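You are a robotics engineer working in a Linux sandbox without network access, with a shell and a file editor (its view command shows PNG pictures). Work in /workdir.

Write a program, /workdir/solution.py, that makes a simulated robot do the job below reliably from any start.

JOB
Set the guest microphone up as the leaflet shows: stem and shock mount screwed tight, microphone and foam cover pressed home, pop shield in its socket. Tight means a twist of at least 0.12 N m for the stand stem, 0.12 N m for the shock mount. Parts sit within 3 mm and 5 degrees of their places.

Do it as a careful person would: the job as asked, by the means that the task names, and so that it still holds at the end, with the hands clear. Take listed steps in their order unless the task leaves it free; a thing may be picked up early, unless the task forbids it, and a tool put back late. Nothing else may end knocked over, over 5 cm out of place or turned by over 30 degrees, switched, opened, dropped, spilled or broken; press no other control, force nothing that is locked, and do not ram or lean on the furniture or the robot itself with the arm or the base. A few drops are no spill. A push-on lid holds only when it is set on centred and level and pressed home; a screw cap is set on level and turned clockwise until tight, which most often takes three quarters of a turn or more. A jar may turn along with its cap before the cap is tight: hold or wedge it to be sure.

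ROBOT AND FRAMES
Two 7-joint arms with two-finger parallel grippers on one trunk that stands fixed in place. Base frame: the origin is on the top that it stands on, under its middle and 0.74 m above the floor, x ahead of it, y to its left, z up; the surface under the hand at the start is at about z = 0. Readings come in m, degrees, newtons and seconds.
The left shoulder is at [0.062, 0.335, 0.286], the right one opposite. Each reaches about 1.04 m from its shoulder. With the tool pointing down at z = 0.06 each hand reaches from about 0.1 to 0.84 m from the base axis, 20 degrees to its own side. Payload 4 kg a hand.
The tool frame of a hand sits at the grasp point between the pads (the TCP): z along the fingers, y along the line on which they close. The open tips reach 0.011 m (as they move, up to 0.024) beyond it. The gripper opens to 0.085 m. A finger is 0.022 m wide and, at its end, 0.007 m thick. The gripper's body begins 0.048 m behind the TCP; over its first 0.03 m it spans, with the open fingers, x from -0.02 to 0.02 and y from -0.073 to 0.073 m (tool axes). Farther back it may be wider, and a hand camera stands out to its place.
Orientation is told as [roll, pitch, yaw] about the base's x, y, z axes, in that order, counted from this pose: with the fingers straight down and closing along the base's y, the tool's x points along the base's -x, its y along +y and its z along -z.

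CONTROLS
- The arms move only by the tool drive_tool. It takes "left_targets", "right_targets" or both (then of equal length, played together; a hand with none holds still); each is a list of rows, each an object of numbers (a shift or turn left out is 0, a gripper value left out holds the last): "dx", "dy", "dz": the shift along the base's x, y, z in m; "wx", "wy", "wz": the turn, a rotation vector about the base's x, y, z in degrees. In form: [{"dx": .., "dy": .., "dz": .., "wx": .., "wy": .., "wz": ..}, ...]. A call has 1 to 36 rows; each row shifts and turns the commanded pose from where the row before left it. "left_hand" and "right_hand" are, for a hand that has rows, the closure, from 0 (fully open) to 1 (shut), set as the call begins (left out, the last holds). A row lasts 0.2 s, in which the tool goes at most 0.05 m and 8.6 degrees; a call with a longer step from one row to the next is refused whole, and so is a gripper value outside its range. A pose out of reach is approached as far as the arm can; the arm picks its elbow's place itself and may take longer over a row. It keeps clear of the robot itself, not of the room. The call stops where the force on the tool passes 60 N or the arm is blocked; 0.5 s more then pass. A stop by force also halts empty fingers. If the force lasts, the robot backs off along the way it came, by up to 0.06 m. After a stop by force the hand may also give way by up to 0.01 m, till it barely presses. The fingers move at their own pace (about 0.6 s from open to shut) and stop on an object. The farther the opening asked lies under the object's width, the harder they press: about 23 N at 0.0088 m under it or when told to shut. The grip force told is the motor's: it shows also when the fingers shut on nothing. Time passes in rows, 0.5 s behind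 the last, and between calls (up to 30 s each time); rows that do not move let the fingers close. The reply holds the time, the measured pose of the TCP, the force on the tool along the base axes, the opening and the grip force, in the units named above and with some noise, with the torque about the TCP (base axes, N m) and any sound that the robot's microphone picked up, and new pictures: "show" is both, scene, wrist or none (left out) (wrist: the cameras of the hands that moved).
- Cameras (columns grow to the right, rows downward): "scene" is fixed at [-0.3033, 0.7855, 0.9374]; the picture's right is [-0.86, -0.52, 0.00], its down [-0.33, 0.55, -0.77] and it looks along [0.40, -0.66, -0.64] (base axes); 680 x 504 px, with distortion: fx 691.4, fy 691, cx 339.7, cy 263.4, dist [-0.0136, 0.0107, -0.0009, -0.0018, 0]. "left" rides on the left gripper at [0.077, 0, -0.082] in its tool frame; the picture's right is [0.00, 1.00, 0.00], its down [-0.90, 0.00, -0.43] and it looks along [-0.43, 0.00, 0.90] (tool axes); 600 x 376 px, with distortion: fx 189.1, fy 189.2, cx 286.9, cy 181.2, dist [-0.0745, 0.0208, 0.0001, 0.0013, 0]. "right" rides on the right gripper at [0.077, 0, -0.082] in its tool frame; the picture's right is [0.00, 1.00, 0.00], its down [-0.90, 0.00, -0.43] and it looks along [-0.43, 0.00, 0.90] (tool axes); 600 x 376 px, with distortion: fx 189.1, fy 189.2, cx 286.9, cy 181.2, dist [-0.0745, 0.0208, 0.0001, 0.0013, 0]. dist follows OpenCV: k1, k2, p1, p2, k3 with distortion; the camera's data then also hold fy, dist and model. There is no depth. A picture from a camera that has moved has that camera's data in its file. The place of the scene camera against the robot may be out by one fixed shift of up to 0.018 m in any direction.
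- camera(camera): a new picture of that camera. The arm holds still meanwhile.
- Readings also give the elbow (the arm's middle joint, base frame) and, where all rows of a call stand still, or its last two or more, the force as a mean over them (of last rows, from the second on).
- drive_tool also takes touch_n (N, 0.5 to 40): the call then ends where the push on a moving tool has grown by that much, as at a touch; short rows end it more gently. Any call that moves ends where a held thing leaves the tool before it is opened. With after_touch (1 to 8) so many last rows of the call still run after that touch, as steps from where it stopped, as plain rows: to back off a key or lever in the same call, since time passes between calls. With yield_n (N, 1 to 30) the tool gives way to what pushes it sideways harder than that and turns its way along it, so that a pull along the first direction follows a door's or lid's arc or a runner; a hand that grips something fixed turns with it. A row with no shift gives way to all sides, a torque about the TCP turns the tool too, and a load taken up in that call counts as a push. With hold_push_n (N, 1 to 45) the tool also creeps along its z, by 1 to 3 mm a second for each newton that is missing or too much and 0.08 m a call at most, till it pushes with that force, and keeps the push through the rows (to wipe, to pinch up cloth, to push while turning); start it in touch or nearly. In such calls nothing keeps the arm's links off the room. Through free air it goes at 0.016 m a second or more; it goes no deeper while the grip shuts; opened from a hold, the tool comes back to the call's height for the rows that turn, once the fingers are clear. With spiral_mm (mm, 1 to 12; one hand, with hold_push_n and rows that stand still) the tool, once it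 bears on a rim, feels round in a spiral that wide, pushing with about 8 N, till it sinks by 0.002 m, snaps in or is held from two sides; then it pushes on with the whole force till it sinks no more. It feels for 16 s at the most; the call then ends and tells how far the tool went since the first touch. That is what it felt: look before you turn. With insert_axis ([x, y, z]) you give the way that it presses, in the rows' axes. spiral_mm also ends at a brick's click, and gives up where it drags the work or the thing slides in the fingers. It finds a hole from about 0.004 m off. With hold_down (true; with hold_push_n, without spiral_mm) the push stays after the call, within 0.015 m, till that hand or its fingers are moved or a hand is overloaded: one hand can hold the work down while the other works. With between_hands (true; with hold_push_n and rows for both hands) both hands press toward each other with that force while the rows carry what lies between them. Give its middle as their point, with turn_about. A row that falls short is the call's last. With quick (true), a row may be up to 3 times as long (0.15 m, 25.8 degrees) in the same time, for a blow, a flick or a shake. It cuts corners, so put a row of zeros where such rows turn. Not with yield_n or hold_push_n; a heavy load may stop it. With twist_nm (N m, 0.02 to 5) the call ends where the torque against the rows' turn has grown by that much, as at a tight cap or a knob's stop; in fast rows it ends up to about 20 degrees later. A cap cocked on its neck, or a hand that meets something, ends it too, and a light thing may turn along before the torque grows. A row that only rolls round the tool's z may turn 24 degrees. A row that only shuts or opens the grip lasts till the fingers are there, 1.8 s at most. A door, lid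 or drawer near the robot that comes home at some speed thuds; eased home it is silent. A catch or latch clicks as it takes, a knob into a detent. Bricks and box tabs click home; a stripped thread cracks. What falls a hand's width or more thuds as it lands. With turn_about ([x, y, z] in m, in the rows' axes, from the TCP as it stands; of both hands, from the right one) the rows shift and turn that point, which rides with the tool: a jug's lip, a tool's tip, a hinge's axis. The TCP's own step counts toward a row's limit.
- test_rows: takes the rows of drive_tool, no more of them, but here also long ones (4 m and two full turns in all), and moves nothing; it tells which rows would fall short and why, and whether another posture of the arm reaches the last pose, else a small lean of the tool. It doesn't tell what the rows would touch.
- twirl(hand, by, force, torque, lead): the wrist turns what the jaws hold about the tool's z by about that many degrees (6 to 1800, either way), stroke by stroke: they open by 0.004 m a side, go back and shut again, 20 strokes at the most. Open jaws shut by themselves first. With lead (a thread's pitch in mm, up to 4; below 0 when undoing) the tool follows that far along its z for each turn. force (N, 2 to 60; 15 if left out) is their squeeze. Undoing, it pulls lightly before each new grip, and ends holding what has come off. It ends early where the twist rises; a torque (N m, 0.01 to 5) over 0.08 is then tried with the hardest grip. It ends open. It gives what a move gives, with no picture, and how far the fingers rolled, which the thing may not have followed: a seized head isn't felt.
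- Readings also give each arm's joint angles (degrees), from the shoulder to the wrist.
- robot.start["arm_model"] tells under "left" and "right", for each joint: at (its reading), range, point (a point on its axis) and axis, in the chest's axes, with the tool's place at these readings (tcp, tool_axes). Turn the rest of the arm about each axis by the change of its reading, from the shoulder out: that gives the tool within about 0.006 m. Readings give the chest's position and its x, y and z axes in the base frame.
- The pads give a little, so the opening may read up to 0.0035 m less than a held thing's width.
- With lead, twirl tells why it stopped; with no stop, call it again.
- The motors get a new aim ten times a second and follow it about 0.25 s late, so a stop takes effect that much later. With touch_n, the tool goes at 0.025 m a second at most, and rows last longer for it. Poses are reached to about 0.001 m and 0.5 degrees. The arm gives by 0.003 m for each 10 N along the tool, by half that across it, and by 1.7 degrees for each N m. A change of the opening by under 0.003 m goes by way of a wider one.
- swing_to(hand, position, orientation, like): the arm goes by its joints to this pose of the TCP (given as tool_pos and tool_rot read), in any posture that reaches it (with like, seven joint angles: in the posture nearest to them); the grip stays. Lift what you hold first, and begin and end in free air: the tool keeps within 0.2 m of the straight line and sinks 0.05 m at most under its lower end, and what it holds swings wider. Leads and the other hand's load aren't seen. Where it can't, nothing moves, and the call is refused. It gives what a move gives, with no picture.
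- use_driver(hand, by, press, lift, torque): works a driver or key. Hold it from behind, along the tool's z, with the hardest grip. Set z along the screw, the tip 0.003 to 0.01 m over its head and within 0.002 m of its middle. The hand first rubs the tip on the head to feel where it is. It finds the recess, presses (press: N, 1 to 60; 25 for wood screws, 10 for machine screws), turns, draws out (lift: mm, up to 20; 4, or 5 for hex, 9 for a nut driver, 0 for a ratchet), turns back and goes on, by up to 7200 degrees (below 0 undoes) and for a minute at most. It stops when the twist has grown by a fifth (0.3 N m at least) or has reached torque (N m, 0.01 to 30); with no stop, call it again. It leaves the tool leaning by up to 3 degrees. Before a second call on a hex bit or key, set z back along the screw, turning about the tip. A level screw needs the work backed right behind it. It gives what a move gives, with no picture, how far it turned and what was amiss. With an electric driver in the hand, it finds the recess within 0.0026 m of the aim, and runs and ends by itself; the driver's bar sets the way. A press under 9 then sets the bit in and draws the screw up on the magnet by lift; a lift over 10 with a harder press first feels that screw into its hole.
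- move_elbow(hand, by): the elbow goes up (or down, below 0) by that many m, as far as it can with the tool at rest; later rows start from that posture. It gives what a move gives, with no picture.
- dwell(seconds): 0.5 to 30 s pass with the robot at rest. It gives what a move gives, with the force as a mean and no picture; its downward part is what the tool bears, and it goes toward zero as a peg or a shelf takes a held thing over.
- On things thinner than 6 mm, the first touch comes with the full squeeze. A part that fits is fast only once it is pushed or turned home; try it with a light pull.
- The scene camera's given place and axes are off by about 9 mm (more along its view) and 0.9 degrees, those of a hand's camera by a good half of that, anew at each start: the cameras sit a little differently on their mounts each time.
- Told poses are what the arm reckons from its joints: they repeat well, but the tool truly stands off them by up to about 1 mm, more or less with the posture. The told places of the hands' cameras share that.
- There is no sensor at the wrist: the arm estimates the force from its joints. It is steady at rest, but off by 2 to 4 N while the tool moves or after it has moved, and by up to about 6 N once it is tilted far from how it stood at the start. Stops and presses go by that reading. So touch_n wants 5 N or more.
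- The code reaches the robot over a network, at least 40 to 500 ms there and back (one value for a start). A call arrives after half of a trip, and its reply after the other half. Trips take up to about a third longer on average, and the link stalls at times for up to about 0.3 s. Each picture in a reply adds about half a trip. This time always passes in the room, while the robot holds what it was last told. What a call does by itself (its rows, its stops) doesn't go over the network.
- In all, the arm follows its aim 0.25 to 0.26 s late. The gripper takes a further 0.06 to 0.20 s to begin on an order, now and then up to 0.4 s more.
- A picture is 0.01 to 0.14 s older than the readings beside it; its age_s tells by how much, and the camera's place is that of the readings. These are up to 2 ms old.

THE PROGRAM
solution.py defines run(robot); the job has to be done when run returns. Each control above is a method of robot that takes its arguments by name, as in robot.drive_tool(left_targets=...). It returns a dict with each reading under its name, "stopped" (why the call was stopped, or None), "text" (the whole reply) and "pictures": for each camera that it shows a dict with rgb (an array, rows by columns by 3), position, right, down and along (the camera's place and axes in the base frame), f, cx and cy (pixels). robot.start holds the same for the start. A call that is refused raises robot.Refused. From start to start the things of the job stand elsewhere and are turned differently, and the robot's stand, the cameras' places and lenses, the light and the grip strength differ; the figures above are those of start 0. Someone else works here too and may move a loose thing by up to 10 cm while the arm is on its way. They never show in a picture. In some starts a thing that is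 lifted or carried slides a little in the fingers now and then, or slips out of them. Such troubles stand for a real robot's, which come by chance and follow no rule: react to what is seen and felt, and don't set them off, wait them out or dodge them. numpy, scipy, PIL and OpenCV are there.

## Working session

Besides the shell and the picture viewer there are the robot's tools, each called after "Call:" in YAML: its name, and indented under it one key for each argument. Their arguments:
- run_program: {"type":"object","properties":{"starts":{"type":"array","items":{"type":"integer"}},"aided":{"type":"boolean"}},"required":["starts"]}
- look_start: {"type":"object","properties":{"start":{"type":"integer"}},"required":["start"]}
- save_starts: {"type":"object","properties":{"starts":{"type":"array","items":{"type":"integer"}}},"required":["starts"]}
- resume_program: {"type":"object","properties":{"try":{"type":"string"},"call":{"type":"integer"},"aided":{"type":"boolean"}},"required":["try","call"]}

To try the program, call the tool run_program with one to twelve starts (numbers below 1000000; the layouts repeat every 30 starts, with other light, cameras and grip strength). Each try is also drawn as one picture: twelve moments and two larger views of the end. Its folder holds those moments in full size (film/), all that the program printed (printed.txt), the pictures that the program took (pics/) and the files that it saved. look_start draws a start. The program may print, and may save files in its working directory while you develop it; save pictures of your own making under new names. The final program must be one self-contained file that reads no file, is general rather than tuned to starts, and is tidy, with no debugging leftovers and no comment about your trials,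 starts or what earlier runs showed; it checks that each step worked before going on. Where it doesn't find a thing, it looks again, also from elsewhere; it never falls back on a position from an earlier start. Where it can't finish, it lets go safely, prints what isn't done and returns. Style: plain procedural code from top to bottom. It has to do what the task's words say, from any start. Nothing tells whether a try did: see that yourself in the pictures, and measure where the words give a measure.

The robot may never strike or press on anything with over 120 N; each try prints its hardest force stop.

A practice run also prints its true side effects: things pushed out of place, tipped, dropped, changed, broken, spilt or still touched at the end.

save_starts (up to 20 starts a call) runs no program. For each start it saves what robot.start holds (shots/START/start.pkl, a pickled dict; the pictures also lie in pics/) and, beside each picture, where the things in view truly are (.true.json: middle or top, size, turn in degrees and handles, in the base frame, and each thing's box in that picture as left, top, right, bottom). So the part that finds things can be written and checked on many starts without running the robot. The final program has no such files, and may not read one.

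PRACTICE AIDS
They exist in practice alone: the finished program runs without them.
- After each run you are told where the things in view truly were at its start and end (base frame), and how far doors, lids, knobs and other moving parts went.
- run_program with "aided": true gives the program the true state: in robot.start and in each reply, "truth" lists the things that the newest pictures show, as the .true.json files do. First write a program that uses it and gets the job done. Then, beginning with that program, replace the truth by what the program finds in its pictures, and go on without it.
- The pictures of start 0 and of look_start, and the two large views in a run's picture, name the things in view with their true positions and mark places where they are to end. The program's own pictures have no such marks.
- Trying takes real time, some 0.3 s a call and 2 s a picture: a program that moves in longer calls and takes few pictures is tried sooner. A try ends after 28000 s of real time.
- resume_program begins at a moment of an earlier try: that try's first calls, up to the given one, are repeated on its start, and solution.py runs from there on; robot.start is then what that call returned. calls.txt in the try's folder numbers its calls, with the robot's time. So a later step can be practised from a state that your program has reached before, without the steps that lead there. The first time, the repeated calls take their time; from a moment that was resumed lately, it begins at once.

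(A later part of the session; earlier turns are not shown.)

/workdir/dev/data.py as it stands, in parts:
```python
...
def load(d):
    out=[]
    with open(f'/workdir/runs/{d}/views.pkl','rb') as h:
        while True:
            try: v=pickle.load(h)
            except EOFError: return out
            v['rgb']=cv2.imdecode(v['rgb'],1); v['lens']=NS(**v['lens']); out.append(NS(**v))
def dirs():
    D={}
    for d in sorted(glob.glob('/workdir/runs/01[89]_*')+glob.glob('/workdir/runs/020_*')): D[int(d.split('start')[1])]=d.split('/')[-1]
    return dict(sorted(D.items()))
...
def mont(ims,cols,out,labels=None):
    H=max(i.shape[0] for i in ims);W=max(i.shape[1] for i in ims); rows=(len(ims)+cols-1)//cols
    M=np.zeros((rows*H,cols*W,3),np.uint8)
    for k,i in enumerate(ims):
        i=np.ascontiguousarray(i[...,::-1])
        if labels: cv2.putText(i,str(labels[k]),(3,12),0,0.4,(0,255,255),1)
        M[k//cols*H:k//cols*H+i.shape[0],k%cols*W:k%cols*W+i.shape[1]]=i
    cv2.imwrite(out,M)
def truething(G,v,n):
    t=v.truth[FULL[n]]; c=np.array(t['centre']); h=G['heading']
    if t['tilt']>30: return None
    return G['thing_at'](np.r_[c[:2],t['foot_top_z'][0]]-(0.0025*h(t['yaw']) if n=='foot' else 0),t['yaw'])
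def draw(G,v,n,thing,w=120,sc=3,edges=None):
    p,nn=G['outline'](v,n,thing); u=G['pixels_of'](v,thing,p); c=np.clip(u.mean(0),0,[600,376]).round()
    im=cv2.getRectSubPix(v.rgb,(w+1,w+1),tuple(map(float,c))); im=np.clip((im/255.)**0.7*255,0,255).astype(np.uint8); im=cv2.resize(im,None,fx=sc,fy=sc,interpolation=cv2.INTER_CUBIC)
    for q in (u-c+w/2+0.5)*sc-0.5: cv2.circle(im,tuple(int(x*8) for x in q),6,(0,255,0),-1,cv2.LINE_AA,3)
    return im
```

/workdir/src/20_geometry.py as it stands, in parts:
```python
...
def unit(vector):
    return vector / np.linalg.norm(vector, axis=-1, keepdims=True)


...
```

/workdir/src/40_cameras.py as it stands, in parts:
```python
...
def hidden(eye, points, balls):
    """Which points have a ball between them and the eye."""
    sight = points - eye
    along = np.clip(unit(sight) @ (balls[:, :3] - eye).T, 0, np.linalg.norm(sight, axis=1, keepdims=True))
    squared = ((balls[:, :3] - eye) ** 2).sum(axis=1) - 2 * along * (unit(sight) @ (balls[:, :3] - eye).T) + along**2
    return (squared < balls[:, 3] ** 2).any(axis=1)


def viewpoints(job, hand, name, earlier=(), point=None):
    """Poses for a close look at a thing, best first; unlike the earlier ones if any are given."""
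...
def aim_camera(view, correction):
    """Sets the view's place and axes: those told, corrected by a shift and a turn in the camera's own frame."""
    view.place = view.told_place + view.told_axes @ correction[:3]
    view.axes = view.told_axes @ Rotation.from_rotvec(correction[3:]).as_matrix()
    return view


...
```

```bash
cd /workdir && cat src/30_motion.py
```

```text
# ---------------------------------------------------------------- moving


def where(job, hand):
    """The pose that the arm reads; job.aim holds the one it was last told."""
    axes = Rotation.from_euler("xyz", job.now[hand + "_tool_rot"], degrees=True).as_matrix()
    return pose_of(job.now[hand + "_tool_pos"], axes @ FINGERS_DOWN)


def opening_of(job, hand):
    return job.now[hand + "_opening"]


def closure_for(opening):
    return float(np.clip(1 - opening / WIDEST, 0, 1))


def command(job, control, **arguments):
    """Calls a control of the robot and keeps its readings."""
    try:
        reply = getattr(job.robot, control)(**arguments)
    except job.robot.Refused as refusal:
        raise Setback(f"{control} was refused: {refusal}") from refusal
    if "left_tool_pos" in reply:
        job.now = reply
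    if control in ("twirl", "swing_to"):
        job.aim[arguments["hand"]] = where(job, arguments["hand"])
    return reply


def rows_along(poses):
    rows = []
    for a, b in zip(poses, poses[1:]):
        turn = Rotation.from_matrix(tool_axes(b) @ tool_axes(a).T).as_rotvec(degrees=True)
        rows.append(dict(zip(("dx", "dy", "dz", "wx", "wy", "wz"), map(float, [*(b - a)[:3], *turn]))))
    return rows


def fell_short(reply):
    return any("out of reach" in key for key in reply)


def drive(job, hand, poses, **options):
    """Drives one hand through the poses (the first is where it is), up to the first stop."""
    rows = rows_along(poses)
    for first in range(0, len(rows), 36):
        reply = command(job, "drive_tool", **{hand + "_targets": rows[first:first + 36]}, **options)
        if reply["stopped"] or fell_short(reply) or "hold_push_n" in options:
            job.aim[hand] = where(job, hand)
            return reply
    job.aim[hand] = np.array(poses[-1], float)
    return reply


def hold(job, hand, rows=1, **options):
    return drive(job, hand, [job.aim[hand]] * (rows + 1), **options)


def set_fingers(job, hand, opening):
    hold(job, hand, 2, **{hand + "_hand": closure_for(opening)})
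    return opening_of(job, hand)


def straight(start, goal, step=0.03):
    """Poses on the straight way, at most a row apart."""
    change = np.array(goal, float) - start
    change[3] = wrap(change[3])
    count = int(max(np.linalg.norm(change[:3]) / step, np.linalg.norm(change[3:]) / 6)) + 1
    return list(np.linspace(start, start + change, count + 1))


def follow(job, hand, poses):
    reply = drive(job, hand, poses)
    if reply["stopped"] or fell_short(reply):
        raise Setback(f"the {hand} arm did not get through: {reply['stopped'] or 'out of reach'}")


def move(job, hand, goal, step=0.03):
    follow(job, hand, straight(job.aim[hand], goal, step))


def settle(job, hand, goal):
    """Goes to the goal, and once more if the reading is still well off it."""
    move(job, hand, goal, 0.015)
    error = where(job, hand) - goal
    if np.linalg.norm(error[:3]) > 0.0008 or np.abs(wrap(error[3:])).max() > 0.6:
        job.aim[hand] = where(job, hand)
        move(job, hand, goal)


def raise_elbow(job, hand):
    """Brings the elbow back on top, which is the posture that all plans assume."""
    planned = posture(hand, where(job, hand))
    if planned and np.linalg.norm(planned.elbow - job.now[hand + "_elbow"]) > 0.06:
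        command(job, "move_elbow", hand=hand, by=0.4)


def in_reach(job, hand, poses):
    """Asks the robot whether the arm can follow these poses from where it stands."""
    picks = np.unique(np.linspace(0, len(poses) - 1, 37).round().astype(int))
    rows = rows_along([poses[i] for i in picks])
    return "fall short" not in command(job, "test_rows", **{hand + "_targets": rows})["text"]


def room_at(hand, pose, body, obstacles):
    """Least room round the hand (balls in the tool frame) and the forearm; negative if out of reach."""
    arm = posture(hand, pose)
    if arm is None:
        return -1.0
    balls = np.vstack([placed(body, pose[:3], tool_axes(pose)), np.linspace([*arm.elbow, 0.06], [*arm.wrist, 0.056], 6)])
    low, high = balls[:, :3].min(axis=0) - 0.12, balls[:, :3].max(axis=0) + 0.12
    near = ((obstacles[:, :3] + obstacles[:, 3:] > low) & (obstacles[:, :3] - obstacles[:, 3:] < high)).all(axis=1)
    return min(room_between(balls, obstacles[near]), 0.06) if near.any() else 0.06


def within_reach(hand, pose):
    """The pose, drawn toward the middle of the arm's range as far as it takes to be reached."""
    out = (pose[:3] - shoulder(hand)) * [1, 1, 0]
    inward = -unit(out) if np.linalg.norm(out) > 0.4 else unit(out)
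    for shift in np.arange(0, 0.2, 0.01):
        shifted = pose + [*(shift * inward), 0, 0, 0]
        if posture(hand, shifted):
            return shifted
    return None


def route(hand, start, goal, height, turn, tuck):
    """Poses up to a height, round the shoulder (drawn in by tuck on the way) and down to the goal."""
    ends = []
    for pose, yaw in ((start, start[3]), (goal, start[3] + turn)):
        out = pose[:3] - shoulder(hand)
        ends.append([bearing(out), np.hypot(out[0], out[1]), max(pose[2], height), yaw, pose[4], pose[5]])
    change = np.subtract(ends[1], ends[0])
    length = np.hypot(np.radians(change[0]) * max(ends[0][1], ends[1][1]), np.hypot(change[1], change[2]))
    count = int(max((length + 2 * abs(tuck)) / 0.03, np.linalg.norm(change[3:]) / 6)) + 1
    across = []
    for share in np.linspace(0, 1, count + 1):
        angle, out, z, yaw, lean, roll = ends[0] + share * change
        out -= tuck * np.sin(np.pi * share)
        across.append(np.array([*(shoulder(hand) + out * heading(angle))[:2], z, yaw, lean, roll]))
    rise = straight(start, across[0])[:-1] if across[0][2] > start[2] else []
    sink = straight(across[-1], goal)[1:] if across[-1][2] > goal[2] else []
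    poses = [start] + [within_reach(hand, pose) for pose in (rise + across + sink)[1:]]
    if any(pose is None for pose in poses):
        return None
    rolls = [arm.joints[6] for arm in (posture(hand, pose) for pose in poses) if arm]
    if np.abs(np.diff(rolls)).max(initial=0) > 60:
        return None
    return [start] + [step for a, b in zip(poses, poses[1:]) for step in straight(a, b, 0.04)[1:]]


def routes(hand, start, goal, body, obstacles):
    """Free routes to the goal: the roomy, low and short ones first."""
    if posture(hand, goal) is None:
        return
    turn = wrap(goal[3] - start[3])
    windings = [winding for winding in (turn, turn - np.copysign(360, turn))
                if any(route(hand, start, goal, height, winding, 0) for height in (0, 0.3))]
    at_ends = [max(room_at(hand, pose, body, obstacles), 0) for pose in (start, goal)]
    tight = []
    for tuck, height, winding in itertools.product((0, -0.1, 0.1), np.arange(min(start[2], goal[2]), 0.53, 0.05), windings):
        poses = route(hand, start, goal, height, winding, tuck)
        roomy = poses is not None
        for pose in poses[1:] if poses else []:
            room = room_at(hand, pose, body, obstacles)
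            roomy = roomy and room >= room_needed(pose, start, goal, at_ends, 0.035)
            if room < room_needed(pose, start, goal, at_ends, 0.015):
                break
        else:
            if roomy:
                yield poses
            elif poses:
                tight.append(poses)
        if len(tight) > 8:
            break
    yield from reversed(tight)


def room_needed(pose, start, goal, at_ends, margin):
    """Near its ends a route may be as tight as they are."""
    allowed = [room - 0.003 + 0.25 * (gap(pose, end) + 0.001 * abs(wrap(pose[3] - end[3])))
               for room, end in zip(at_ends, (start, goal))]
    return max(min(margin, *allowed), -0.003)


def body_of(job, hand):
    balls = hand_balls(opening_of(job, hand))
    held = job.held
    return np.vstack([balls, balls_of(held.name, held)]) if held and held.hand == hand else balls


def travel(job, hand, goal, reset=True):
    """Takes the hand, and what it holds, to the goal by a free route."""
    employ(job, hand)
    if reset and abs(job.now[hand + "_joint angles"][2]) > 70:
        reset_posture(job, hand)
    free_routes = routes(hand, job.aim[hand], np.array(goal, float), body_of(job, hand), obstacle_balls(job, hand))
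    for poses in itertools.islice(free_routes, 4):
        if in_reach(job, hand, poses):
            follow(job, hand, poses)
            raise_elbow(job, hand)
            return
    if not reset:
        raise Setback(f"no free way for the {hand} hand")
    reset_posture(job, hand)
    travel(job, hand, goal, reset=False)


def swing(job, hand, pose):
    """Goes by the joints to the pose, in the elbow-up posture; for free air only."""
    angles = Rotation.from_matrix(tool_axes(pose) @ FINGERS_DOWN).as_euler("xyz", degrees=True)
    reply = command(job, "swing_to", hand=hand, position=pose[:3].tolist(), orientation=angles.tolist(),
                    like=[float(angle) for angle in posture(hand, pose).joints])
    if reply["stopped"]:
        raise Setback(f"the {hand} arm was stopped: {reply['stopped']}")


def reset_posture(job, hand):
    """Rises clear of everything and untwists an arm whose elbow has wandered."""
    hanging = max(body_of(job, hand)[:, 2].max() - 0.03, 0)
    high = job.aim[hand].copy()
    high[2] = max(high[2], 0.36 + 0.7 * hanging)
    high = within_reach(hand, high)
    if high is None:
        raise Setback(f"the {hand} hand cannot rise")
    if high[2] > job.aim[hand][2] + 0.01:
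        travel(job, hand, high, reset=False)
    swing(job, hand, high)


def park_poses(hand):
    """The stations of an arm that turns out of the other's way, close round its own column."""
    poses = []
    for angle, out in ((-25, 0.13), (130, 0.13), (135, 0.28)):
        spot = shoulder(hand) + out * heading(SIDE[hand] * angle)
        poses.append(np.array([spot[0], spot[1], 0.42, SIDE[hand] * (angle + 90), 0, 0]))
    return poses


def park(job, hand):
    if hand not in job.parked:
        job.busy = hand
        travel(job, hand, park_poses(hand)[0])
        set_fingers(job, hand, 0)
        for station in park_poses(hand):
            swing(job, hand, station)
        job.parked.add(hand)
        job.busy = None


def employ(job, hand):
    """Makes this hand the one at work: the other is parked, this one comes round."""
    if job.busy == hand:
        return
    park(job, OTHER[hand])
    if hand in job.parked:
        for station in park_poses(hand)[1::-1]:
            swing(job, hand, station)
        set_fingers(job, hand, WIDEST)
        job.parked.remove(hand)
    job.busy = hand


def unfold(job):
    """Brings both arms from wherever they start to the elbow-up posture over the table."""
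    for hand in SIDE:
        pose = job.aim[hand]
        inward = 0.04 * unit((shoulder(hand) - pose[:3]) * [1, 1, 0])
        drive(job, hand, straight(pose, raised(pose, max(0.34 - pose[2], 0.01)) + [*inward, 0, 0, 0]))
    ready = {hand: np.array([0.28, 0.17 * side, 0.4, 0, 0, 0]) for hand, side in SIDE.items()}
    for hand in sorted(SIDE, key=lambda hand: SIDE[hand] * job.aim[hand][1]):
        drive(job, hand, straight(job.aim[hand], ready[hand]))
    for hand in SIDE:
        swing(job, hand, ready[hand])
```

```bash
cd /workdir && cat src/40_cameras.py src/44_outlines.py dev/cal.py dev/data.py dev/truth.py dev/t3.py dev/hook.py dev/build.py
```

```text
# ---------------------------------------------------------------- cameras

CAMERA_PLACE = np.array([0.077, 0, -0.082])


def take_view(job, hand):
    """A picture of the hand's camera, taken at rest, with the robot as it stood."""
    picture = hold(job, hand, show="wrist")["pictures"][hand]
    lens = SimpleNamespace(focal=np.array([picture["f"], picture["fy"]]), middle=np.array([picture["cx"], picture["cy"]]),
                           dist=np.array(picture["dist"], float))
    return SimpleNamespace(hand=hand, rgb=np.asarray(picture["rgb"], np.uint8), lens=lens, tool=where(job, hand),
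                           told_place=np.array(picture["position"], float),
                           told_axes=np.column_stack([picture["right"], picture["down"], picture["along"]]),
                           robot=np.vstack([fixed_balls(), arm_balls(job, "left"), arm_balls(job, "right")]))


def hidden(eye, points, balls):
    """Which points have a ball between them and the eye."""
    sight = points - eye
    along = np.clip(unit(sight) @ (balls[:, :3] - eye).T, 0, np.linalg.norm(sight, axis=1, keepdims=True))
    squared = ((balls[:, :3] - eye) ** 2).sum(axis=1) - 2 * along * (unit(sight) @ (balls[:, :3] - eye).T) + along**2
    return (squared < balls[:, 3] ** 2).any(axis=1)


def viewpoints(job, hand, name, earlier=(), point=None):
    """Poses for a close look at a thing, best first; unlike the earlier ones if any are given."""
    thing = job.things[name]
    point = middle_of(name, thing) if point is None else point
    body, obstacles = body_of(job, hand), obstacle_balls(job, hand)
    if hand in job.parked:
        body = hand_balls(WIDEST)
    screens = obstacle_balls(job, hand, leave_out=[name] + job.fitted * (name == "foot"))
    screens = screens[screens[:, 2] > 0.045]
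    top = balls_of(name, thing)[:, 2].max()
    options = []
    for yaw, rise, back in itertools.product(range(0, 360, 30), np.arange(0.05, 0.3, 0.045), (0, 0.04, 0.077, -0.02)):
        spot = point + (CAMERA_PLACE[0] - back) * heading(yaw)
        pose = np.array([spot[0], spot[1], top + rise, yaw, 0, 0])
        cost = rise + 0.3 * abs(back) + 0.0001 * abs(wrap(yaw - job.aim[hand][3]))
        cost += sum(0.12 * max(1 - abs(wrap(yaw - other[3])) / 100, 0) for other in earlier)
        options.append((cost, pose))
    for _, pose in sorted(options, key=lambda option: option[0]):
        eye = pose[:3] + tool_axes(pose) @ CAMERA_PLACE
        if room_at(hand, pose, body, obstacles) > 0.025 and not hidden(eye, point[None], screens)[0]:
            yield pose


def first_that_works(action, options, tries=4):
    """Does the action with one option after the other until it meets no setback."""
    setback = Setback("no way to do it within reach")
    for option in itertools.islice(options, tries):
        try:
            return action(option)
        except Setback as latest:
            setback = latest
    raise setback


def look_from(job, hand, poses):
    def look(pose):
        travel(job, hand, pose)
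        return take_view(job, hand)
    return first_that_works(look, poses)


def aim_camera(view, correction):
    """Sets the view's place and axes: those told, corrected by a shift and a turn in the camera's own frame."""
    view.place = view.told_place + view.told_axes @ correction[:3]
    view.axes = view.told_axes @ Rotation.from_rotvec(correction[3:]).as_matrix()
    return view


def project(view, points):
    """Pixels of points; those behind the camera or far outside its field come out far off the picture."""
    local = (points - view.place) @ view.axes
    depth = np.maximum(local[..., 2], 1e-4)
    x, y = local[..., 0] / depth, local[..., 1] / depth
    k1, k2, p1, p2, k3 = view.lens.dist
    square = np.minimum(x * x + y * y, 6.0)
    scale = 1 + square * (k1 + square * (k2 + square * k3))
    bent = np.stack([x * scale + 2 * p1 * x * y + p2 * (square + 2 * x * x),
                     y * scale + 2 * p2 * x * y + p1 * (square + 2 * y * y)], axis=-1)
    return np.where(square[..., None] < 6, bent * view.lens.focal + view.lens.middle, -1000.0)


def sample(image, pixels, outside=0.0):
    """The image's values at pixels of any array shape, interpolated."""
    flat = pixels.reshape(-1, 2).astype(np.float32)
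    padded = np.resize(flat, (len(flat) // 1000 + 1, 1000, 2))
    values = cv2.remap(image, padded, None, cv2.INTER_LINEAR, borderValue=(outside,) * 4)
    return values.reshape(-1, *image.shape[2:])[:len(flat)].reshape(*pixels.shape[:-1], *image.shape[2:])
# ---------------------------------------------------------------- fitting outlines

OPPONENT_COLOURS = np.array([[0.33, 0.34, 0.33], [1.5, -1.5, 0.0], [1.0, 1.0, -2.0]], np.float32)


@functools.cache
def pieces_of(name):
    """Convex point sets in the part's frame, each with whether it shows against the part itself."""
    pieces = [(np.vstack([ring(72) * radius + z * UP for z, radius in section]), False)
              for section in PARTS[name].sections]
    if name == "foot":
        corners = np.array([[1, 1], [1, -1], [-1, -1], [-1, 1]])
        for half, levels, marked in ((SOCKET_HALF, (0.004, SOCKET_TOP), False), (SLOT_HALF, (SOCKET_TOP,), True)):
            pieces.append((np.array([[SOCKET_OUT + x, y, z] for x, y in corners * half for z in levels]), marked))
    if name == "shield":
        rim = ring(72)[:, [2, 0, 1]] * DISC_RADIUS + DISC_HEIGHT * UP
        pieces.append((np.vstack([rim + [x, 0, 0] for x in (-DISC_HALF, DISC_HALF)]), True))
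    return pieces


def outline(view, name, thing, spacing=2.0):
    """Points along the part's outline in a view (in the part's frame), and the outward normals in the picture."""
    def flatten(points):
        local = (points @ thing.axes.T + thing.base - view.place) @ view.axes
        return local[:, :2] / np.maximum(local[:, 2:], 0.01) * view.lens.focal

    loops = []
    for points, marked in pieces_of(name):
        order = cv2.convexHull(flatten(points).astype(np.float32), clockwise=False, returnPoints=False)[:, 0]
        loops.append((points[np.append(order, order[0])], marked))
    kept, ahead = [], []
    for loop, marked in loops:
        lengths = np.append(0, np.cumsum(np.linalg.norm(np.diff(flatten(loop), axis=0), axis=1)))
        stations = np.linspace(0, lengths[-1], int(np.clip(lengths[-1] / spacing, 12, 200)), endpoint=False) + 0.5
        points, beyond = (np.column_stack([np.interp(stations + step, lengths, loop[:, i], period=lengths[-1])
                                           for i in range(3)]) for step in (0, 0.2))
        shows = np.ones(len(points), bool)
        for other, _ in loops:
            if other is not loop and not marked:
                corners = flatten(other)
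                inward = unit(np.diff(corners, axis=0)) @ [[0, 1], [-1, 0]]
                shows &= (flatten(points) @ inward.T - (corners[:-1] * inward).sum(axis=1)).min(axis=1) < -1.0
        kept.append(points[shows])
        ahead.append(beyond[shows])
    points, beyond = np.vstack(kept), np.vstack(ahead)
    step = pixels_of(view, thing, beyond) - pixels_of(view, thing, points)
    return points, step @ [[0, -1], [1, 0]] / (np.linalg.norm(step, axis=1, keepdims=True) + 1e-9)


def pixels_of(view, thing, points):
    return project(view, points @ thing.axes.T + thing.base)


def find_edges(view, name, thing, reach, screens):
    """For the visible outline points, the nearest clear edge across the outline within reach pixels."""
    points, normals = outline(view, name, thing)
    pixels = pixels_of(view, thing, points)
    seen = ((pixels > 4) & (pixels < np.array(view.rgb.shape[1::-1]) - 5)).all(axis=1)
    seen &= ~hidden(view.place, points @ thing.axes.T + thing.base, screens)
    points, normals, pixels = points[seen], normals[seen], pixels[seen]
    offsets = np.arange(-reach - 1.5, reach + 1.6, 0.5)
    across = pixels[:, None] + offsets[:, None] * normals[:, None]
    along = normals[:, None, ::-1] * [1, -1]
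    colours = np.mean([sample(view.smooth, across + shift * along) for shift in (-1.2, 0, 1.2)], axis=0)
    slope = np.linalg.norm(colours[:, 4:] - colours[:, :-4], axis=2)
    offsets = offsets[2:-2]
    peaks = (slope[:, 1:-1] >= slope[:, :-2]) & (slope[:, 1:-1] > slope[:, 2:])
    merit = peaks * np.sqrt(slope[:, 1:-1]) * np.exp(-0.5 * (offsets[1:-1] / reach) ** 2)
    rows, best = np.arange(len(points)), merit.argmax(axis=1) + 1
    before, peak, after = (slope[rows, best + k] for k in (-1, 0, 1))
    offset = offsets[best] + np.clip(0.25 * (before - after) / np.minimum(before - 2 * peak + after, -1e-6), -0.25, 0.25)
    weight = np.clip((peak - 4) / 14, 0, 1) * (merit.max(axis=1) > 0)
    return SimpleNamespace(points=points, normals=normals, targets=pixels + offset[:, None] * normals, weight=weight,
                           share=seen.mean())


def misfit(view, thing, edges):
    return ((pixels_of(view, thing, edges.points) - edges.targets) * edges.normals).sum(axis=1)


def nudged(name, thing, change, frame):
    """The thing shifted, and turned about its middle, by a change given in the frame's axes."""
    turn = Rotation.from_rotvec(frame @ change[3:]).as_matrix()
    middle = middle_of(name, thing)
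    return SimpleNamespace(base=middle + turn @ (thing.base - middle) + frame @ change[:3], axes=turn @ thing.axes)


def robust_solution(residuals, start):
    return least_squares(residuals, start, loss="cauchy", diff_step=None, max_nfev=12).x


def fit_outline(views, name, thing, freedom, screens, frame=np.eye(3), reaches=(6, 3, 1.5)):
    """Moves a thing until its outline lies on the edges in the views; gives it and the share that does.

    freedom tells how far it may be expected to shift (m) and turn (degrees) along the frame's axes.
    """
    freedom = np.array([*freedom[:3], *np.radians(freedom[3:])])
    change, fitted = np.zeros(6), thing
    for reach in reaches:
        found = [(view, find_edges(view, name, fitted, reach, np.vstack([view.robot, screens]))) for view in views]

        def residuals(values):
            trial = nudged(name, thing, values * freedom, frame)
            return np.concatenate([values] + [edges.weight * misfit(view, trial, edges) / (0.25 * reach + 0.2)
                                              for view, edges in found])

        change = robust_solution(residuals, change)
        fitted = nudged(name, thing, change * freedom, frame)
    fitted.match = [float(((np.abs(misfit(view, fitted, edges)) < 1) * (edges.weight > 0.2)).sum()
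                          / max(len(edges.weight), 12)) for view, edges in found]
    return fitted


def fit_camera(groups, screens):
    """The correction of one hand camera that makes the foot's outline agree in all views.

    Each group is a place of the foot with the views taken while it stood there.
    """
    camera_freedom = np.array([0.004] * 3 + [np.radians(0.5)] * 3)
    foot_freedom = np.array([0.02, 0.02, 0, 0, 0, 0.1])

    def unpack(values):
        feet = [nudged("foot", foot, values[6 * k + 6:6 * k + 12] * foot_freedom, np.eye(3)) for k, (foot, _) in enumerate(groups)]
        return [(aim_camera(view, values[:6] * camera_freedom), foot) for foot, (_, views) in zip(feet, groups) for view in views]

    values = np.zeros(6 + 6 * len(groups))
    for reach in (12, 6, 3, 1.5, 1.5):
        found = [find_edges(view, "foot", foot, reach, np.vstack([view.robot, screens])) for view, foot in unpack(values)]

        def residuals(trial):
            return np.concatenate([trial] + [edges.weight * misfit(view, foot, edges) / (0.25 * reach + 0.2)
                                             for (view, foot), edges in zip(unpack(trial), found)])

        values = robust_solution(residuals, values)
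    errors = np.concatenate([misfit(view, foot, edges)[edges.weight > 0.2] for (view, foot), edges in zip(unpack(values), found)])
    return values[:6] * camera_freedom, float(np.mean(np.abs(errors) < 0.7))
import sys; sys.path.insert(0,'/workdir/dev'); from data import *; src(globals()); G=globals(); import time
np.set_printoptions(precision=2,suppress=True,linewidth=200)
C={}; E=[]
for s,d in dirs().items():
    V=load(d); line=f'{s:2d}'
    for v in V: v.smooth=cv2.GaussianBlur(v.rgb.astype(np.float32)@OPPONENT_COLOURS.T,(0,0),0.7); aim_camera(v,np.zeros(6))
    for h in SIDE:
        groups=[]
        for v in V:
            if v.hand==h and v.tag in('survey','calib'):
                f=truething(G,v,'foot')
                if groups and gap(groups[-1][0].base,f.base)<0.005: groups[-1][1].append(v)
                else: groups.append((f,[v]))
        t=time.time(); c,q=fit_camera(groups,np.zeros((0,4))); C[s,h]=c
        f,vs=max(groups,key=lambda g:len(g[1])); ff=fit_outline([v for v in vs if v.tag=='calib'] or vs,'foot',f,(.01,.01,0,0,0,5),np.zeros((0,4)))
        one=np.array([fit_outline([v],'foot',ff,(.01,.01,0,0,0,5),np.zeros((0,4))).base-ff.base for v in vs if v.tag=='calib']+[np.zeros(3)])
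        e=(ff.base-f.base)[:2]*1000; E.append(e)
        line+=f' | {h[0]} {c[:3]*1000} {np.degrees(c[3:])} q{q:.2f} err{e} dy{wrap(bearing(ff.axes[:,0])-bearing(f.axes[:,0])):.1f} sp{np.abs(one).max()*1000:.2f}'
    print(line)
print(np.std(E,0),np.mean(list(C.values()),0)*1000,np.std(list(C.values()),0)*1000,time.time()-t)
pickle.dump(C,open('/workdir/dev/cal.pkl','wb'))
import pickle,glob,sys,re,numpy as np,cv2
from types import SimpleNamespace as NS
FULL={'foot':'stand foot','stem':'stand stem','mount':'shock mount','mic':'guest microphone','foam':'foam cover','shield':'pop shield','leaflet':'microphone leaflet'}
def load(d):
    out=[]
    with open(f'/workdir/runs/{d}/views.pkl','rb') as h:
        while True:
            try: v=pickle.load(h)
            except EOFError: return out
            v['rgb']=cv2.imdecode(v['rgb'],1); v['lens']=NS(**v['lens']); out.append(NS(**v))
def dirs():
    D={}
    for d in sorted(glob.glob('/workdir/runs/01[89]_*')+glob.glob('/workdir/runs/020_*')): D[int(d.split('start')[1])]=d.split('/')[-1]
    return dict(sorted(D.items()))
def src(G,upto='9'):
    for f in sorted(glob.glob('/workdir/src/*.py')):
        if f.split('/')[-1]<upto: exec(compile(open(f).read(),f,'exec'),G)
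def mont(ims,cols,out,labels=None):
    H=max(i.shape[0] for i in ims);W=max(i.shape[1] for i in ims); rows=(len(ims)+cols-1)//cols
    M=np.zeros((rows*H,cols*W,3),np.uint8)
    for k,i in enumerate(ims):
        i=np.ascontiguousarray(i[...,::-1])
        if labels: cv2.putText(i,str(labels[k]),(3,12),0,0.4,(0,255,255),1)
        M[k//cols*H:k//cols*H+i.shape[0],k%cols*W:k%cols*W+i.shape[1]]=i
    cv2.imwrite(out,M)
def truething(G,v,n):
    t=v.truth[FULL[n]]; c=np.array(t['centre']); h=G['heading']
    if t['tilt']>30: return None
    return G['thing_at'](np.r_[c[:2],t['foot_top_z'][0]]-(0.0025*h(t['yaw']) if n=='foot' else 0),t['yaw'])
def draw(G,v,n,thing,w=120,sc=3,edges=None):
    p,nn=G['outline'](v,n,thing); u=G['pixels_of'](v,thing,p); c=np.clip(u.mean(0),0,[600,376]).round()
    im=cv2.getRectSubPix(v.rgb,(w+1,w+1),tuple(map(float,c))); im=np.clip((im/255.)**0.7*255,0,255).astype(np.uint8); im=cv2.resize(im,None,fx=sc,fy=sc,interpolation=cv2.INTER_CUBIC)
    for q in (u-c+w/2+0.5)*sc-0.5: cv2.circle(im,tuple(int(x*8) for x in q),6,(0,255,0),-1,cv2.LINE_AA,3)
    return im
import glob
VIEWS=[]
_take=take_view
def take_view(job,hand):
    v=_take(job,hand); d=dict(vars(v)); d['lens']=dict(vars(v.lens)); d['rgb']=cv2.imencode('.png',v.rgb)[1]; d['tag']=getattr(job,'tag',''); d['call']=job.robot.n
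    d['truth']=json.loads(json.dumps(TRUTH)); d['held']=job.held.name if job.held else None
    d={k:x for k,x in d.items() if k in ('hand','rgb','lens','tool','told_place','told_axes','robot','tag','call','truth','held')}; d['opening']=opening_of(job,hand)
    VIEWS.append(d)
    with open('views.pkl','ab') as f: pickle.dump(d,f)
    return v
def true_things(job):
    for n in PARTS:
        t=TRUTH.get(FULL[n])
        if not t: continue
        c=np.array(t['centre'])
        if t['tilt']>30: job.things[n]=thing_at(c-heading(t['yaw'])*length_of(n)/2,t['yaw'],90)
        else: job.things[n]=thing_at(np.r_[c[:2],t['foot_top_z'][0]]-(0.0025*heading(t['yaw']) if n=='foot' else 0),t['yaw'])
    t=TRUTH['microphone leaflet']; y=t['yaw']+90; job.leaflet=thing_at(np.array(t['centre'])*[1,1,0]-heading(y)*LEAFLET_DEPTH/2,y)
def newjob(robot):
    job=SimpleNamespace(robot=robot,now=robot.start,held=None,things={},fitted=[],leaflet=None,boards=np.zeros((0,4)),wall=np.zeros((0,4)),parked=set(),busy=None)
    job.aim={h:where(job,h) for h in SIDE}; return job
def run(robot):
    job=newjob(robot); unfold(job); true_things(job)
    for h,s in SIDE.items():
        job.busy=h; job.tag='survey'
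        for g in ([0.25,0.08*s,0.38,0,0,0],[0.24,0.30*s,0.38,90*s,0,0],[0.18,0.54*s,0.38,180*s,0,0]):
            if g[1]<-0.5 and TRUTH['microphone leaflet']['yaw']<-125: continue
            travel(job,h,g); take_view(job,h)
        if h=='left': park(job,h)
    true_things(job)
    for h in ('right','left'):
        employ(job,h); job.tag='calib'; done=[]
        try:
            for k in range(4):
                v=look_from(job,h,viewpoints(job,h,'foot',done)); done.append(v.tool)
        except Setback as e: print('calib',h,e)
        for n in ('stem','mount','mic','foam','shield'):
            if n not in job.things: continue
            d={k:gap(shoulder(k),job.things[n].base) for k in SIDE}
            best=min(SIDE,key=lambda k:abs(d[k]-0.42))
            if best!=h: continue
            job.tag=n
            try:
                v=look_from(job,h,viewpoints(job,h,n)); true_things(job)
                v=look_from(job,h,viewpoints(job,h,n,[v.tool])); true_things(job)
                m=middle_of(n,job.things[n]); g=np.array([m[0],m[1],balls_of(n,job.things[n])[:,2].max()+0.05,v.tool[3],0,0])
                if room_at(h,g,body_of(job,h),obstacle_balls(job,h))>0.02: look_from(job,h,[g])
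            except Setback as e: print(n,h,e)
# ---- dev hook
import json,pickle,time as _time,traceback
TRUTH={}; LOG=[None]
def log(*a):
    print(*[np.round(x,4).tolist() if isinstance(x,np.ndarray) else (round(float(x),4) if isinstance(x,(float,np.floating)) else x) for x in a],file=LOG[0],flush=True)
def tlog(*names):
    for n in names:
        t=TRUTH.get(FULL.get(n,n))
        if t: log('    TRUE',n,t['centre'],'yaw',t['yaw'],'tilt',t['tilt'],t['foot_top_z'])
FULL={'foot':'stand foot','stem':'stand stem','mount':'shock mount','mic':'guest microphone','foam':'foam cover','shield':'pop shield','leaflet':'microphone leaflet'}
class Spy:
    def __init__(s,r):
        s.r=r; s.start=r.start; s.Refused=r.Refused; s.n=0; s.cpu=_time.process_time(); s.pics=[]
        for t in r.start.get('truth',[]): TRUTH[t['name']]=t
    def __getattr__(s,name):
        def f(**k):
            s.n+=1; cpu=_time.process_time()-s.cpu
            d={}; h=k.get('hand')
            for a,v in k.items():
                if a.endswith('_targets'):
                    h=a[:-8]; d['rows']=(len(v),[round(sum(r.get(x,0) for r in v),4 if x[0]=='d' else 1) for x in ('dx','dy','dz','wx','wy','wz')])
                elif a!='hand': d[a]=np.round(v,3).tolist() if isinstance(v,(list,float)) else v
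            try: r=getattr(s.r,name)(**k)
            except s.r.Refused as e:
                log(s.n,name,d,'REFUSED',e); raise
            s.cpu=_time.process_time()
            for t in r.get('truth',[]): TRUTH[t['name']]=t
            c=f' cpu{cpu:.1f}' if cpu>0.5 else ''
            if name=='test_rows':
                if 'fall short' in r['text']: log(s.n,'test_rows',h,d,r['text'][-260:],c)
                return r
            if h is None or h+'_tool_pos' not in r: log(s.n,name,d,c); return r
            std={'stopped','text','time','truth','pictures','chest position','chest axes'}
            ex={a:v for a,v in r.items() if a not in std and not a.startswith('stopped in') and 'joints allow' not in a and not (a.split('_',1)[0] in ('left','right') and a.split('_',1)[-1] in ('tool_pos','tool_rot','contact_force','moment','opening','gripper_force','joint angles','elbow','mean force'))}
            log(f"{s.n} [{r['time']}]{c} {name[:5]} {h[0]} {str(d).replace(chr(39),'')} -> p{r[h+'_tool_pos']} r{r[h+'_tool_rot']} F{r[h+'_contact_force']} M{r[h+'_moment']} o{r[h+'_opening']} j{[round(x) for x in r[h+'_joint angles']]}".replace(', ',','),(r['stopped'] or '')[:150],ex or '')
            return r
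        return f
def hooked(inner):
    def run(robot):
        LOG[0]=open('log.txt','w')
        try: inner(Spy(robot))
        except Exception: log(traceback.format_exc()); print(traceback.format_exc()[-500:])
    return run
import sys,glob
parts=[open(f).read().rstrip('\n') for f in sorted(glob.glob('/workdir/src/*.py'))]
out='\n\n\n'.join(parts)+'\n'
if sys.argv[1]!='final':
    out+='\n\n'+open('/workdir/dev/hook.py').read()
    for f in sys.argv[2:]: out+='\n\n'+open('/workdir/dev/'+f).read()
    out+='\n\nrun=hooked(run)\n'
open('/workdir/solution.py','w').write(out); compile(out,'solution.py','exec'); print(len(out.split('\n')),'lines')
```

```bash
cd /workdir && python - <<'E'
import re
p='src/40_cameras.py'; s=open(p).read()
old=s[s.index('def hidden('):s.index('def viewpoints(')]
new='''def hidden(eye, points, balls):
    """Which points have a ball between them and the eye; the balls round the eye itself don't count."""
    balls = balls[np.linalg.norm(balls[:, :3] - eye, axis=1) > balls[:, 3] + 0.005]
    sight, centres = points - eye, balls[:, :3] - eye
    ahead = unit(sight) @ centres.T
    along = np.clip(ahead, 0, np.linalg.norm(sight, axis=1, keepdims=True))
    return ((centres**2).sum(axis=1) - 2 * along * ahead + along**2 < balls[:, 3] ** 2).any(axis=1)


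'''
s=s.replace(old,new); open(p,'w').write(s)
E
cat > dev/v1.py <<'E'
import sys; sys.path.insert(0,'/workdir/dev'); from data import *; src(globals()); G=globals()
V=load(dirs()[int(sys.argv[1])]); ims=[];lab=[]
for v in V:
    aim_camera(v,np.zeros(6))
    n='foot' if v.tag=='calib' else v.tag
    if n=='survey': continue
    t=truething(G,v,n)
    if t is None: continue
    ims.append(draw(G,v,n,t,w=160,sc=2)); lab.append(v.hand[0]+n)
mont(ims[:20],5,'/workdir/pics/a.png',lab)
E
python dev/v1.py 0; time python dev/cal.py
```

```text
 0 | l [-1.55 -2.37  0.71] [-0.05  0.2   0.08] q0.87 err[ 0.33 -0.71] dy0.2 sp0.54 | r [-1.41 -4.75 -1.47] [-0.57  0.26 -0.  ] q0.91 err[-0.14 -2.42] dy0.1 sp0.23
 1 | l [  0.95   2.01 -12.87] [ 0.12 -0.07 -0.57] q0.90 err[1.04 0.1 ] dy-0.2 sp0.24 | r [ -0.58  -3.23 -17.57] [ 0.24  0.33 -0.59] q0.92 err[1.24 1.31] dy0.5 sp0.22
 2 | l [1.55 4.06 5.72] [ 0.16  0.56 -0.  ] q0.93 err[0.3  1.51] dy0.0 sp0.10 | r [1.38 1.8  6.47] [-0.34  0.21  0.03] q0.96 err[-1.18  1.93] dy0.1 sp0.35
 3 | l [-2.76  1.55  9.72] [ 0.11 -0.26  0.01] q0.83 err[0.14 0.53] dy-0.2 sp0.26 | r [-3.7  -5.75 -6.45] [0.14 0.01 0.07] q0.88 err[ 0.92 -0.32] dy-0.0 sp0.33
 4 | l [-0.57  6.72 -8.42] [-0.04 -0.07 -0.13] q0.92 err[-1.47  0.15] dy0.2 sp0.23 | r [ 2.03 -3.89 -3.78] [-0.05 -0.37  0.39] q0.90 err[-1.37  0.51] dy-0.2 sp0.24
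 5 | l [-1.87 -0.56  5.  ] [ 0.18 -0.6  -0.13] q0.91 err[-0.64  0.49] dy-0.6 sp0.15 | r [-1.23  1.15 -0.21] [-0.24  0.57  0.38] q0.90 err[-1.77 -0.37] dy-0.3 sp0.20
 6 | l [-2.7   0.13  6.45] [-0.17  0.08  0.08] q0.85 err[0.3  0.99] dy-0.3 sp0.18 | r [3.63 6.6  8.12] [-0.49 -0.15 -0.33] q0.85 err[-0.56  0.24] dy-0.3 sp0.64
 7 | l [ 3.   -1.95  8.21] [ 0.04 -0.23 -0.17] q0.91 err[ 0.31 -0.38] dy0.0 sp0.36 | r [-5.41 -1.05 -3.34] [-0.03  0.46 -0.32] q0.89 err[-1.49  1.31] dy0.2 sp0.15
 8 | l [ 3.32 -1.55 11.4 ] [-0.59  0.11 -0.23] q0.86 err[ 0.78 -0.13] dy-0.1 sp0.17 | r [-6.91 -1.38 -0.29] [ 0.17  0.24 -0.39] q0.88 err[0.72 0.98] dy0.2 sp0.35
 9 | l [  3.75 -10.65   5.59] [-0.68  0.31  0.12] q0.94 err[-0.01  0.68] dy-0.5 sp0.26 | r [  3.46  -4.37 -11.74] [ 0.18 -0.11 -0.57] q0.89 err[0.08 1.13] dy-0.3 sp0.42
10 | l [-0.41  0.15 -3.44] [-0.25 -0.42  0.23] q0.93 err[ 0.18 -0.63] dy0.2 sp0.16 | r [-1.02  0.04  3.18] [-0.3   0.49 -0.07] q0.89 err[-1.75  0.03] dy0.5 sp0.18
11 | l [-2.43 -3.5   3.44] [-0.01 -0.33  0.33] q0.90 err[-0.94  0.65] dy0.5 sp0.16 | r [-1.27  0.71  6.12] [-0.33 -0.11  0.21] q0.96 err[-2.1   0.67] dy-0.7 sp0.19
12 | l [ 0.9  -2.61  6.19] [ 0.17 -0.16 -0.3 ] q0.91 err[ 1.08 -1.01] dy0.4 sp0.12 | r [ 3.46 -0.92 10.24] [-0.56  0.42  0.08] q0.78 err[ 1.41 -2.1 ] dy0.3 sp0.61
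13 | l [-0.88 -4.29 -1.35] [ 0.44  0.22 -0.32] q0.89 err[-0.75 -0.13] dy0.2 sp0.14 | r [-2.82  2.96 -3.43] [ 0.25  0.41 -0.42] q0.94 err[-1.56 -0.3 ] dy0.3 sp0.23
14 | l [-0.63 -7.29  3.15] [ 0.28 -0.28  0.71] q0.86 err[ 0.49 -0.51] dy0.2 sp0.06 | r [-1.35 -3.33 -2.27] [-0.43 -0.3  -0.06] q0.90 err[ 0.77 -1.2 ] dy0.2 sp0.19
15 | l [ 5.59 -4.21 -5.63] [ 0.42 -0.11  0.03] q0.91 err[-0.73  0.2 ] dy0.4 sp0.21 | r [-2.53  0.26  2.41] [-0.54 -0.19 -0.43] q0.90 err[-1.96 -0.25] dy0.3 sp0.25
16 | l [ 2.8  -4.76 12.58] [ 0.28  0.07 -0.09] q0.86 err[-0.34 -0.55] dy0.7 sp0.16 | r [-2.19 -1.32  1.83] [-0.25  0.04  0.29] q0.86 err[-0.93 -1.99] dy-0.3 sp0.28
17 | l [-3.08  1.93  0.44] [ 0.08 -0.03  0.14] q0.90 err[ 0.09 -0.59] dy0.0 sp0.25 | r [-0.74 -1.29  3.97] [-0.1  -0.18  0.18] q0.91 err[ 0.73 -1.54] dy0.2 sp0.23
18 | l [ 0.18  6.   -3.46] [-0.17 -0.12  0.02] q0.90 err[-0.12  0.75] dy-0.4 sp0.10 | r [-6.48 -5.24  4.72] [-0.36 -0.47  0.28] q0.87 err[-1.15 -0.06] dy-0.6 sp0.23
19 | l [ 0.44  0.49 -9.37] [-0.42 -0.08 -0.33] q0.86 err[0.  1.2] dy0.0 sp0.17 | r [-4.28 -1.9  -7.4 ] [-0.2   0.32 -0.39] q0.89 err[-0.19  2.49] dy0.2 sp0.12
20 | l [-1.46  1.24  2.28] [-0.93 -0.4   0.1 ] q0.87 err[ 1.24 -0.12] dy-0.1 sp0.25 | r [-1.52  1.4   3.27] [-0.16  0.19  0.18] q0.88 err[ 2.22 -0.89] dy-0.3 sp0.14
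21 | l [ 0.43 -2.31  4.41] [-0.23  0.08 -0.09] q0.90 err[ 0.61 -0.58] dy-0.5 sp0.33 | r [-0.    1.8  -5.94] [-0.12 -0.02 -0.17] q0.93 err[ 2.16 -0.33] dy-0.3 sp0.12
22 | l [ 0.72  6.51 -1.38] [-0.22 -0.22 -0.04] q0.90 err[ 0.45 -1.53] dy-0.3 sp0.32 | r [-0.37 -5.6  -3.51] [-0.39 -0.36  0.43] q0.88 err[ 1.08 -0.7 ] dy-0.1 sp0.24
23 | l [ 2.63 -8.68 -4.92] [ 0.24 -0.25 -0.14] q0.91 err[-1.32 -0.25] dy0.1 sp0.22 | r [-4.14 -0.68 -1.06] [0.41 0.63 0.29] q0.87 err[-2.06 -0.97] dy0.1 sp0.16
24 | l [ 4.63  0.54 -1.07] [ 0.09 -0.   -0.03] q0.88 err[ 0.03 -0.33] dy0.2 sp0.09 | r [-0.83 -1.94  2.13] [ 0.03 -0.04 -0.28] q0.93 err[-0.79 -0.93] dy-0.7 sp0.20
26 | l [-5.3  -1.04  8.09] [ 0.19 -0.24  0.38] q0.90 err[ 0.79 -0.59] dy0.1 sp0.33 | r [-0.8   0.43  2.35] [-0.38 -0.88 -0.66] q0.94 err[1.71 0.53] dy0.7 sp0.24
[1.09 0.99] [-0.55 -1.04  0.53 -1.81 -0.28 -0.74] [2.78 3.62 6.34 5.39 5.51 5.12] 0.4919896125793457
real	0m26.144s
user	0m42.713s
sys	0m0.591s
```

View /workdir/pics/a.png

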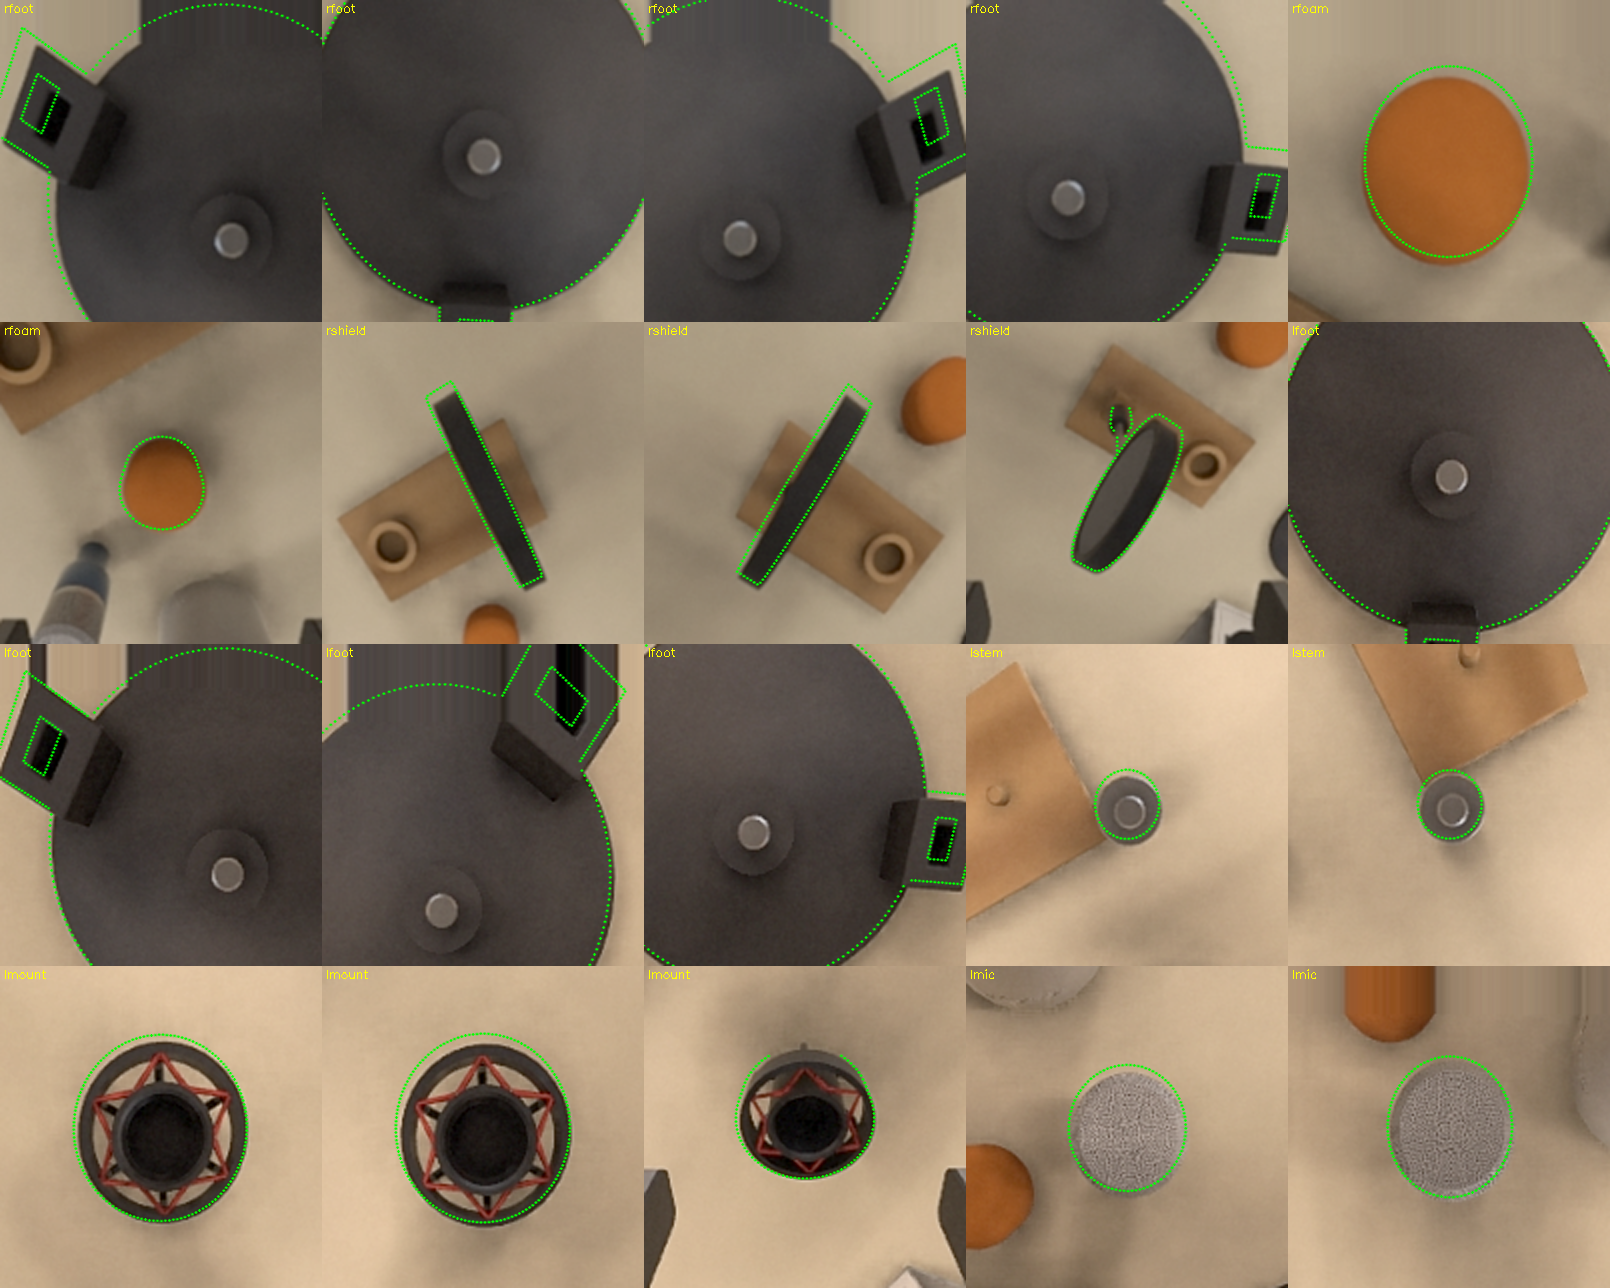

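```bash
cd /workdir
cat > dev/v2.py <<'E'
import sys; sys.path.insert(0,'/workdir/dev'); from data import *; src(globals()); G=globals()
V=load(dirs()[int(sys.argv[1])]); ims=[v.rgb for v in V if v.tag=='survey']
mont(ims,3,'/workdir/pics/a.png')
print(V[0].truth)
E
python dev/v2.py 5
```

```text
{'stand foot': {'name': 'stand foot', 'centre': [0.281, 0.173, 0.019], 'size': [0.141, 0.136, 0.038], 'yaw': -6.0, 'tilt': 0, 'foot_top_z': [0.0, 0.038]}, 'pop shield': {'name': 'pop shield', 'centre': [0.325, -0.326, 0.128], 'size': [0.017, 0.08, 0.23], 'yaw': -103.0, 'tilt': 0, 'foot_top_z': [0.013, 0.243]}, 'stand stem': {'name': 'stand stem', 'centre': [0.332, 0.282, 0.012], 'size': [0.023, 0.023, 0.072], 'yaw': -171.0, 'tilt': 90, 'foot_top_z': [-0.005, 0.028]}, 'shock mount': {'name': 'shock mount', 'centre': [0.2, 0.428, 0.024], 'size': [0.055, 0.055, 0.048], 'yaw': 91.0, 'tilt': 0, 'foot_top_z': [0.0, 0.048]}, 'guest microphone': {'name': 'guest microphone', 'centre': [0.223, -0.369, 0.058], 'size': [0.038, 0.037, 0.115], 'yaw': 94.0, 'tilt': 0, 'foot_top_z': [0.0, 0.115]}, 'foam cover': {'name': 'foam cover', 'centre': [0.154, 0.013, 0.027], 'size': [0.054, 0.054, 0.054], 'yaw': 20.0, 'tilt': 0, 'foot_top_z': [0.0, 0.054]}, 'microphone leaflet': {'name': 'microphone leaflet', 'centre': [0.531, 0.207, 0.133], 'size': [0.42, 0.193, 0.265], 'yaw': -98.0, 'tilt': 0, 'foot_top_z': [0.0, 0.265]}, 'peg board': {'name': 'peg board', 'centre': [0.267, 0.403, 0.011], 'size': [0.17, 0.08, 0.022], 'yaw': -82.0, 'tilt': 0, 'foot_top_z': [0.0, 0.023]}, 'parts block': {'name': 'parts block', 'centre': [0.337, -0.277, 0.019], 'size': [0.17, 0.09, 0.037], 'yaw': -103.0, 'tilt': 0, 'foot_top_z': [0.0, 0.037]}}
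```

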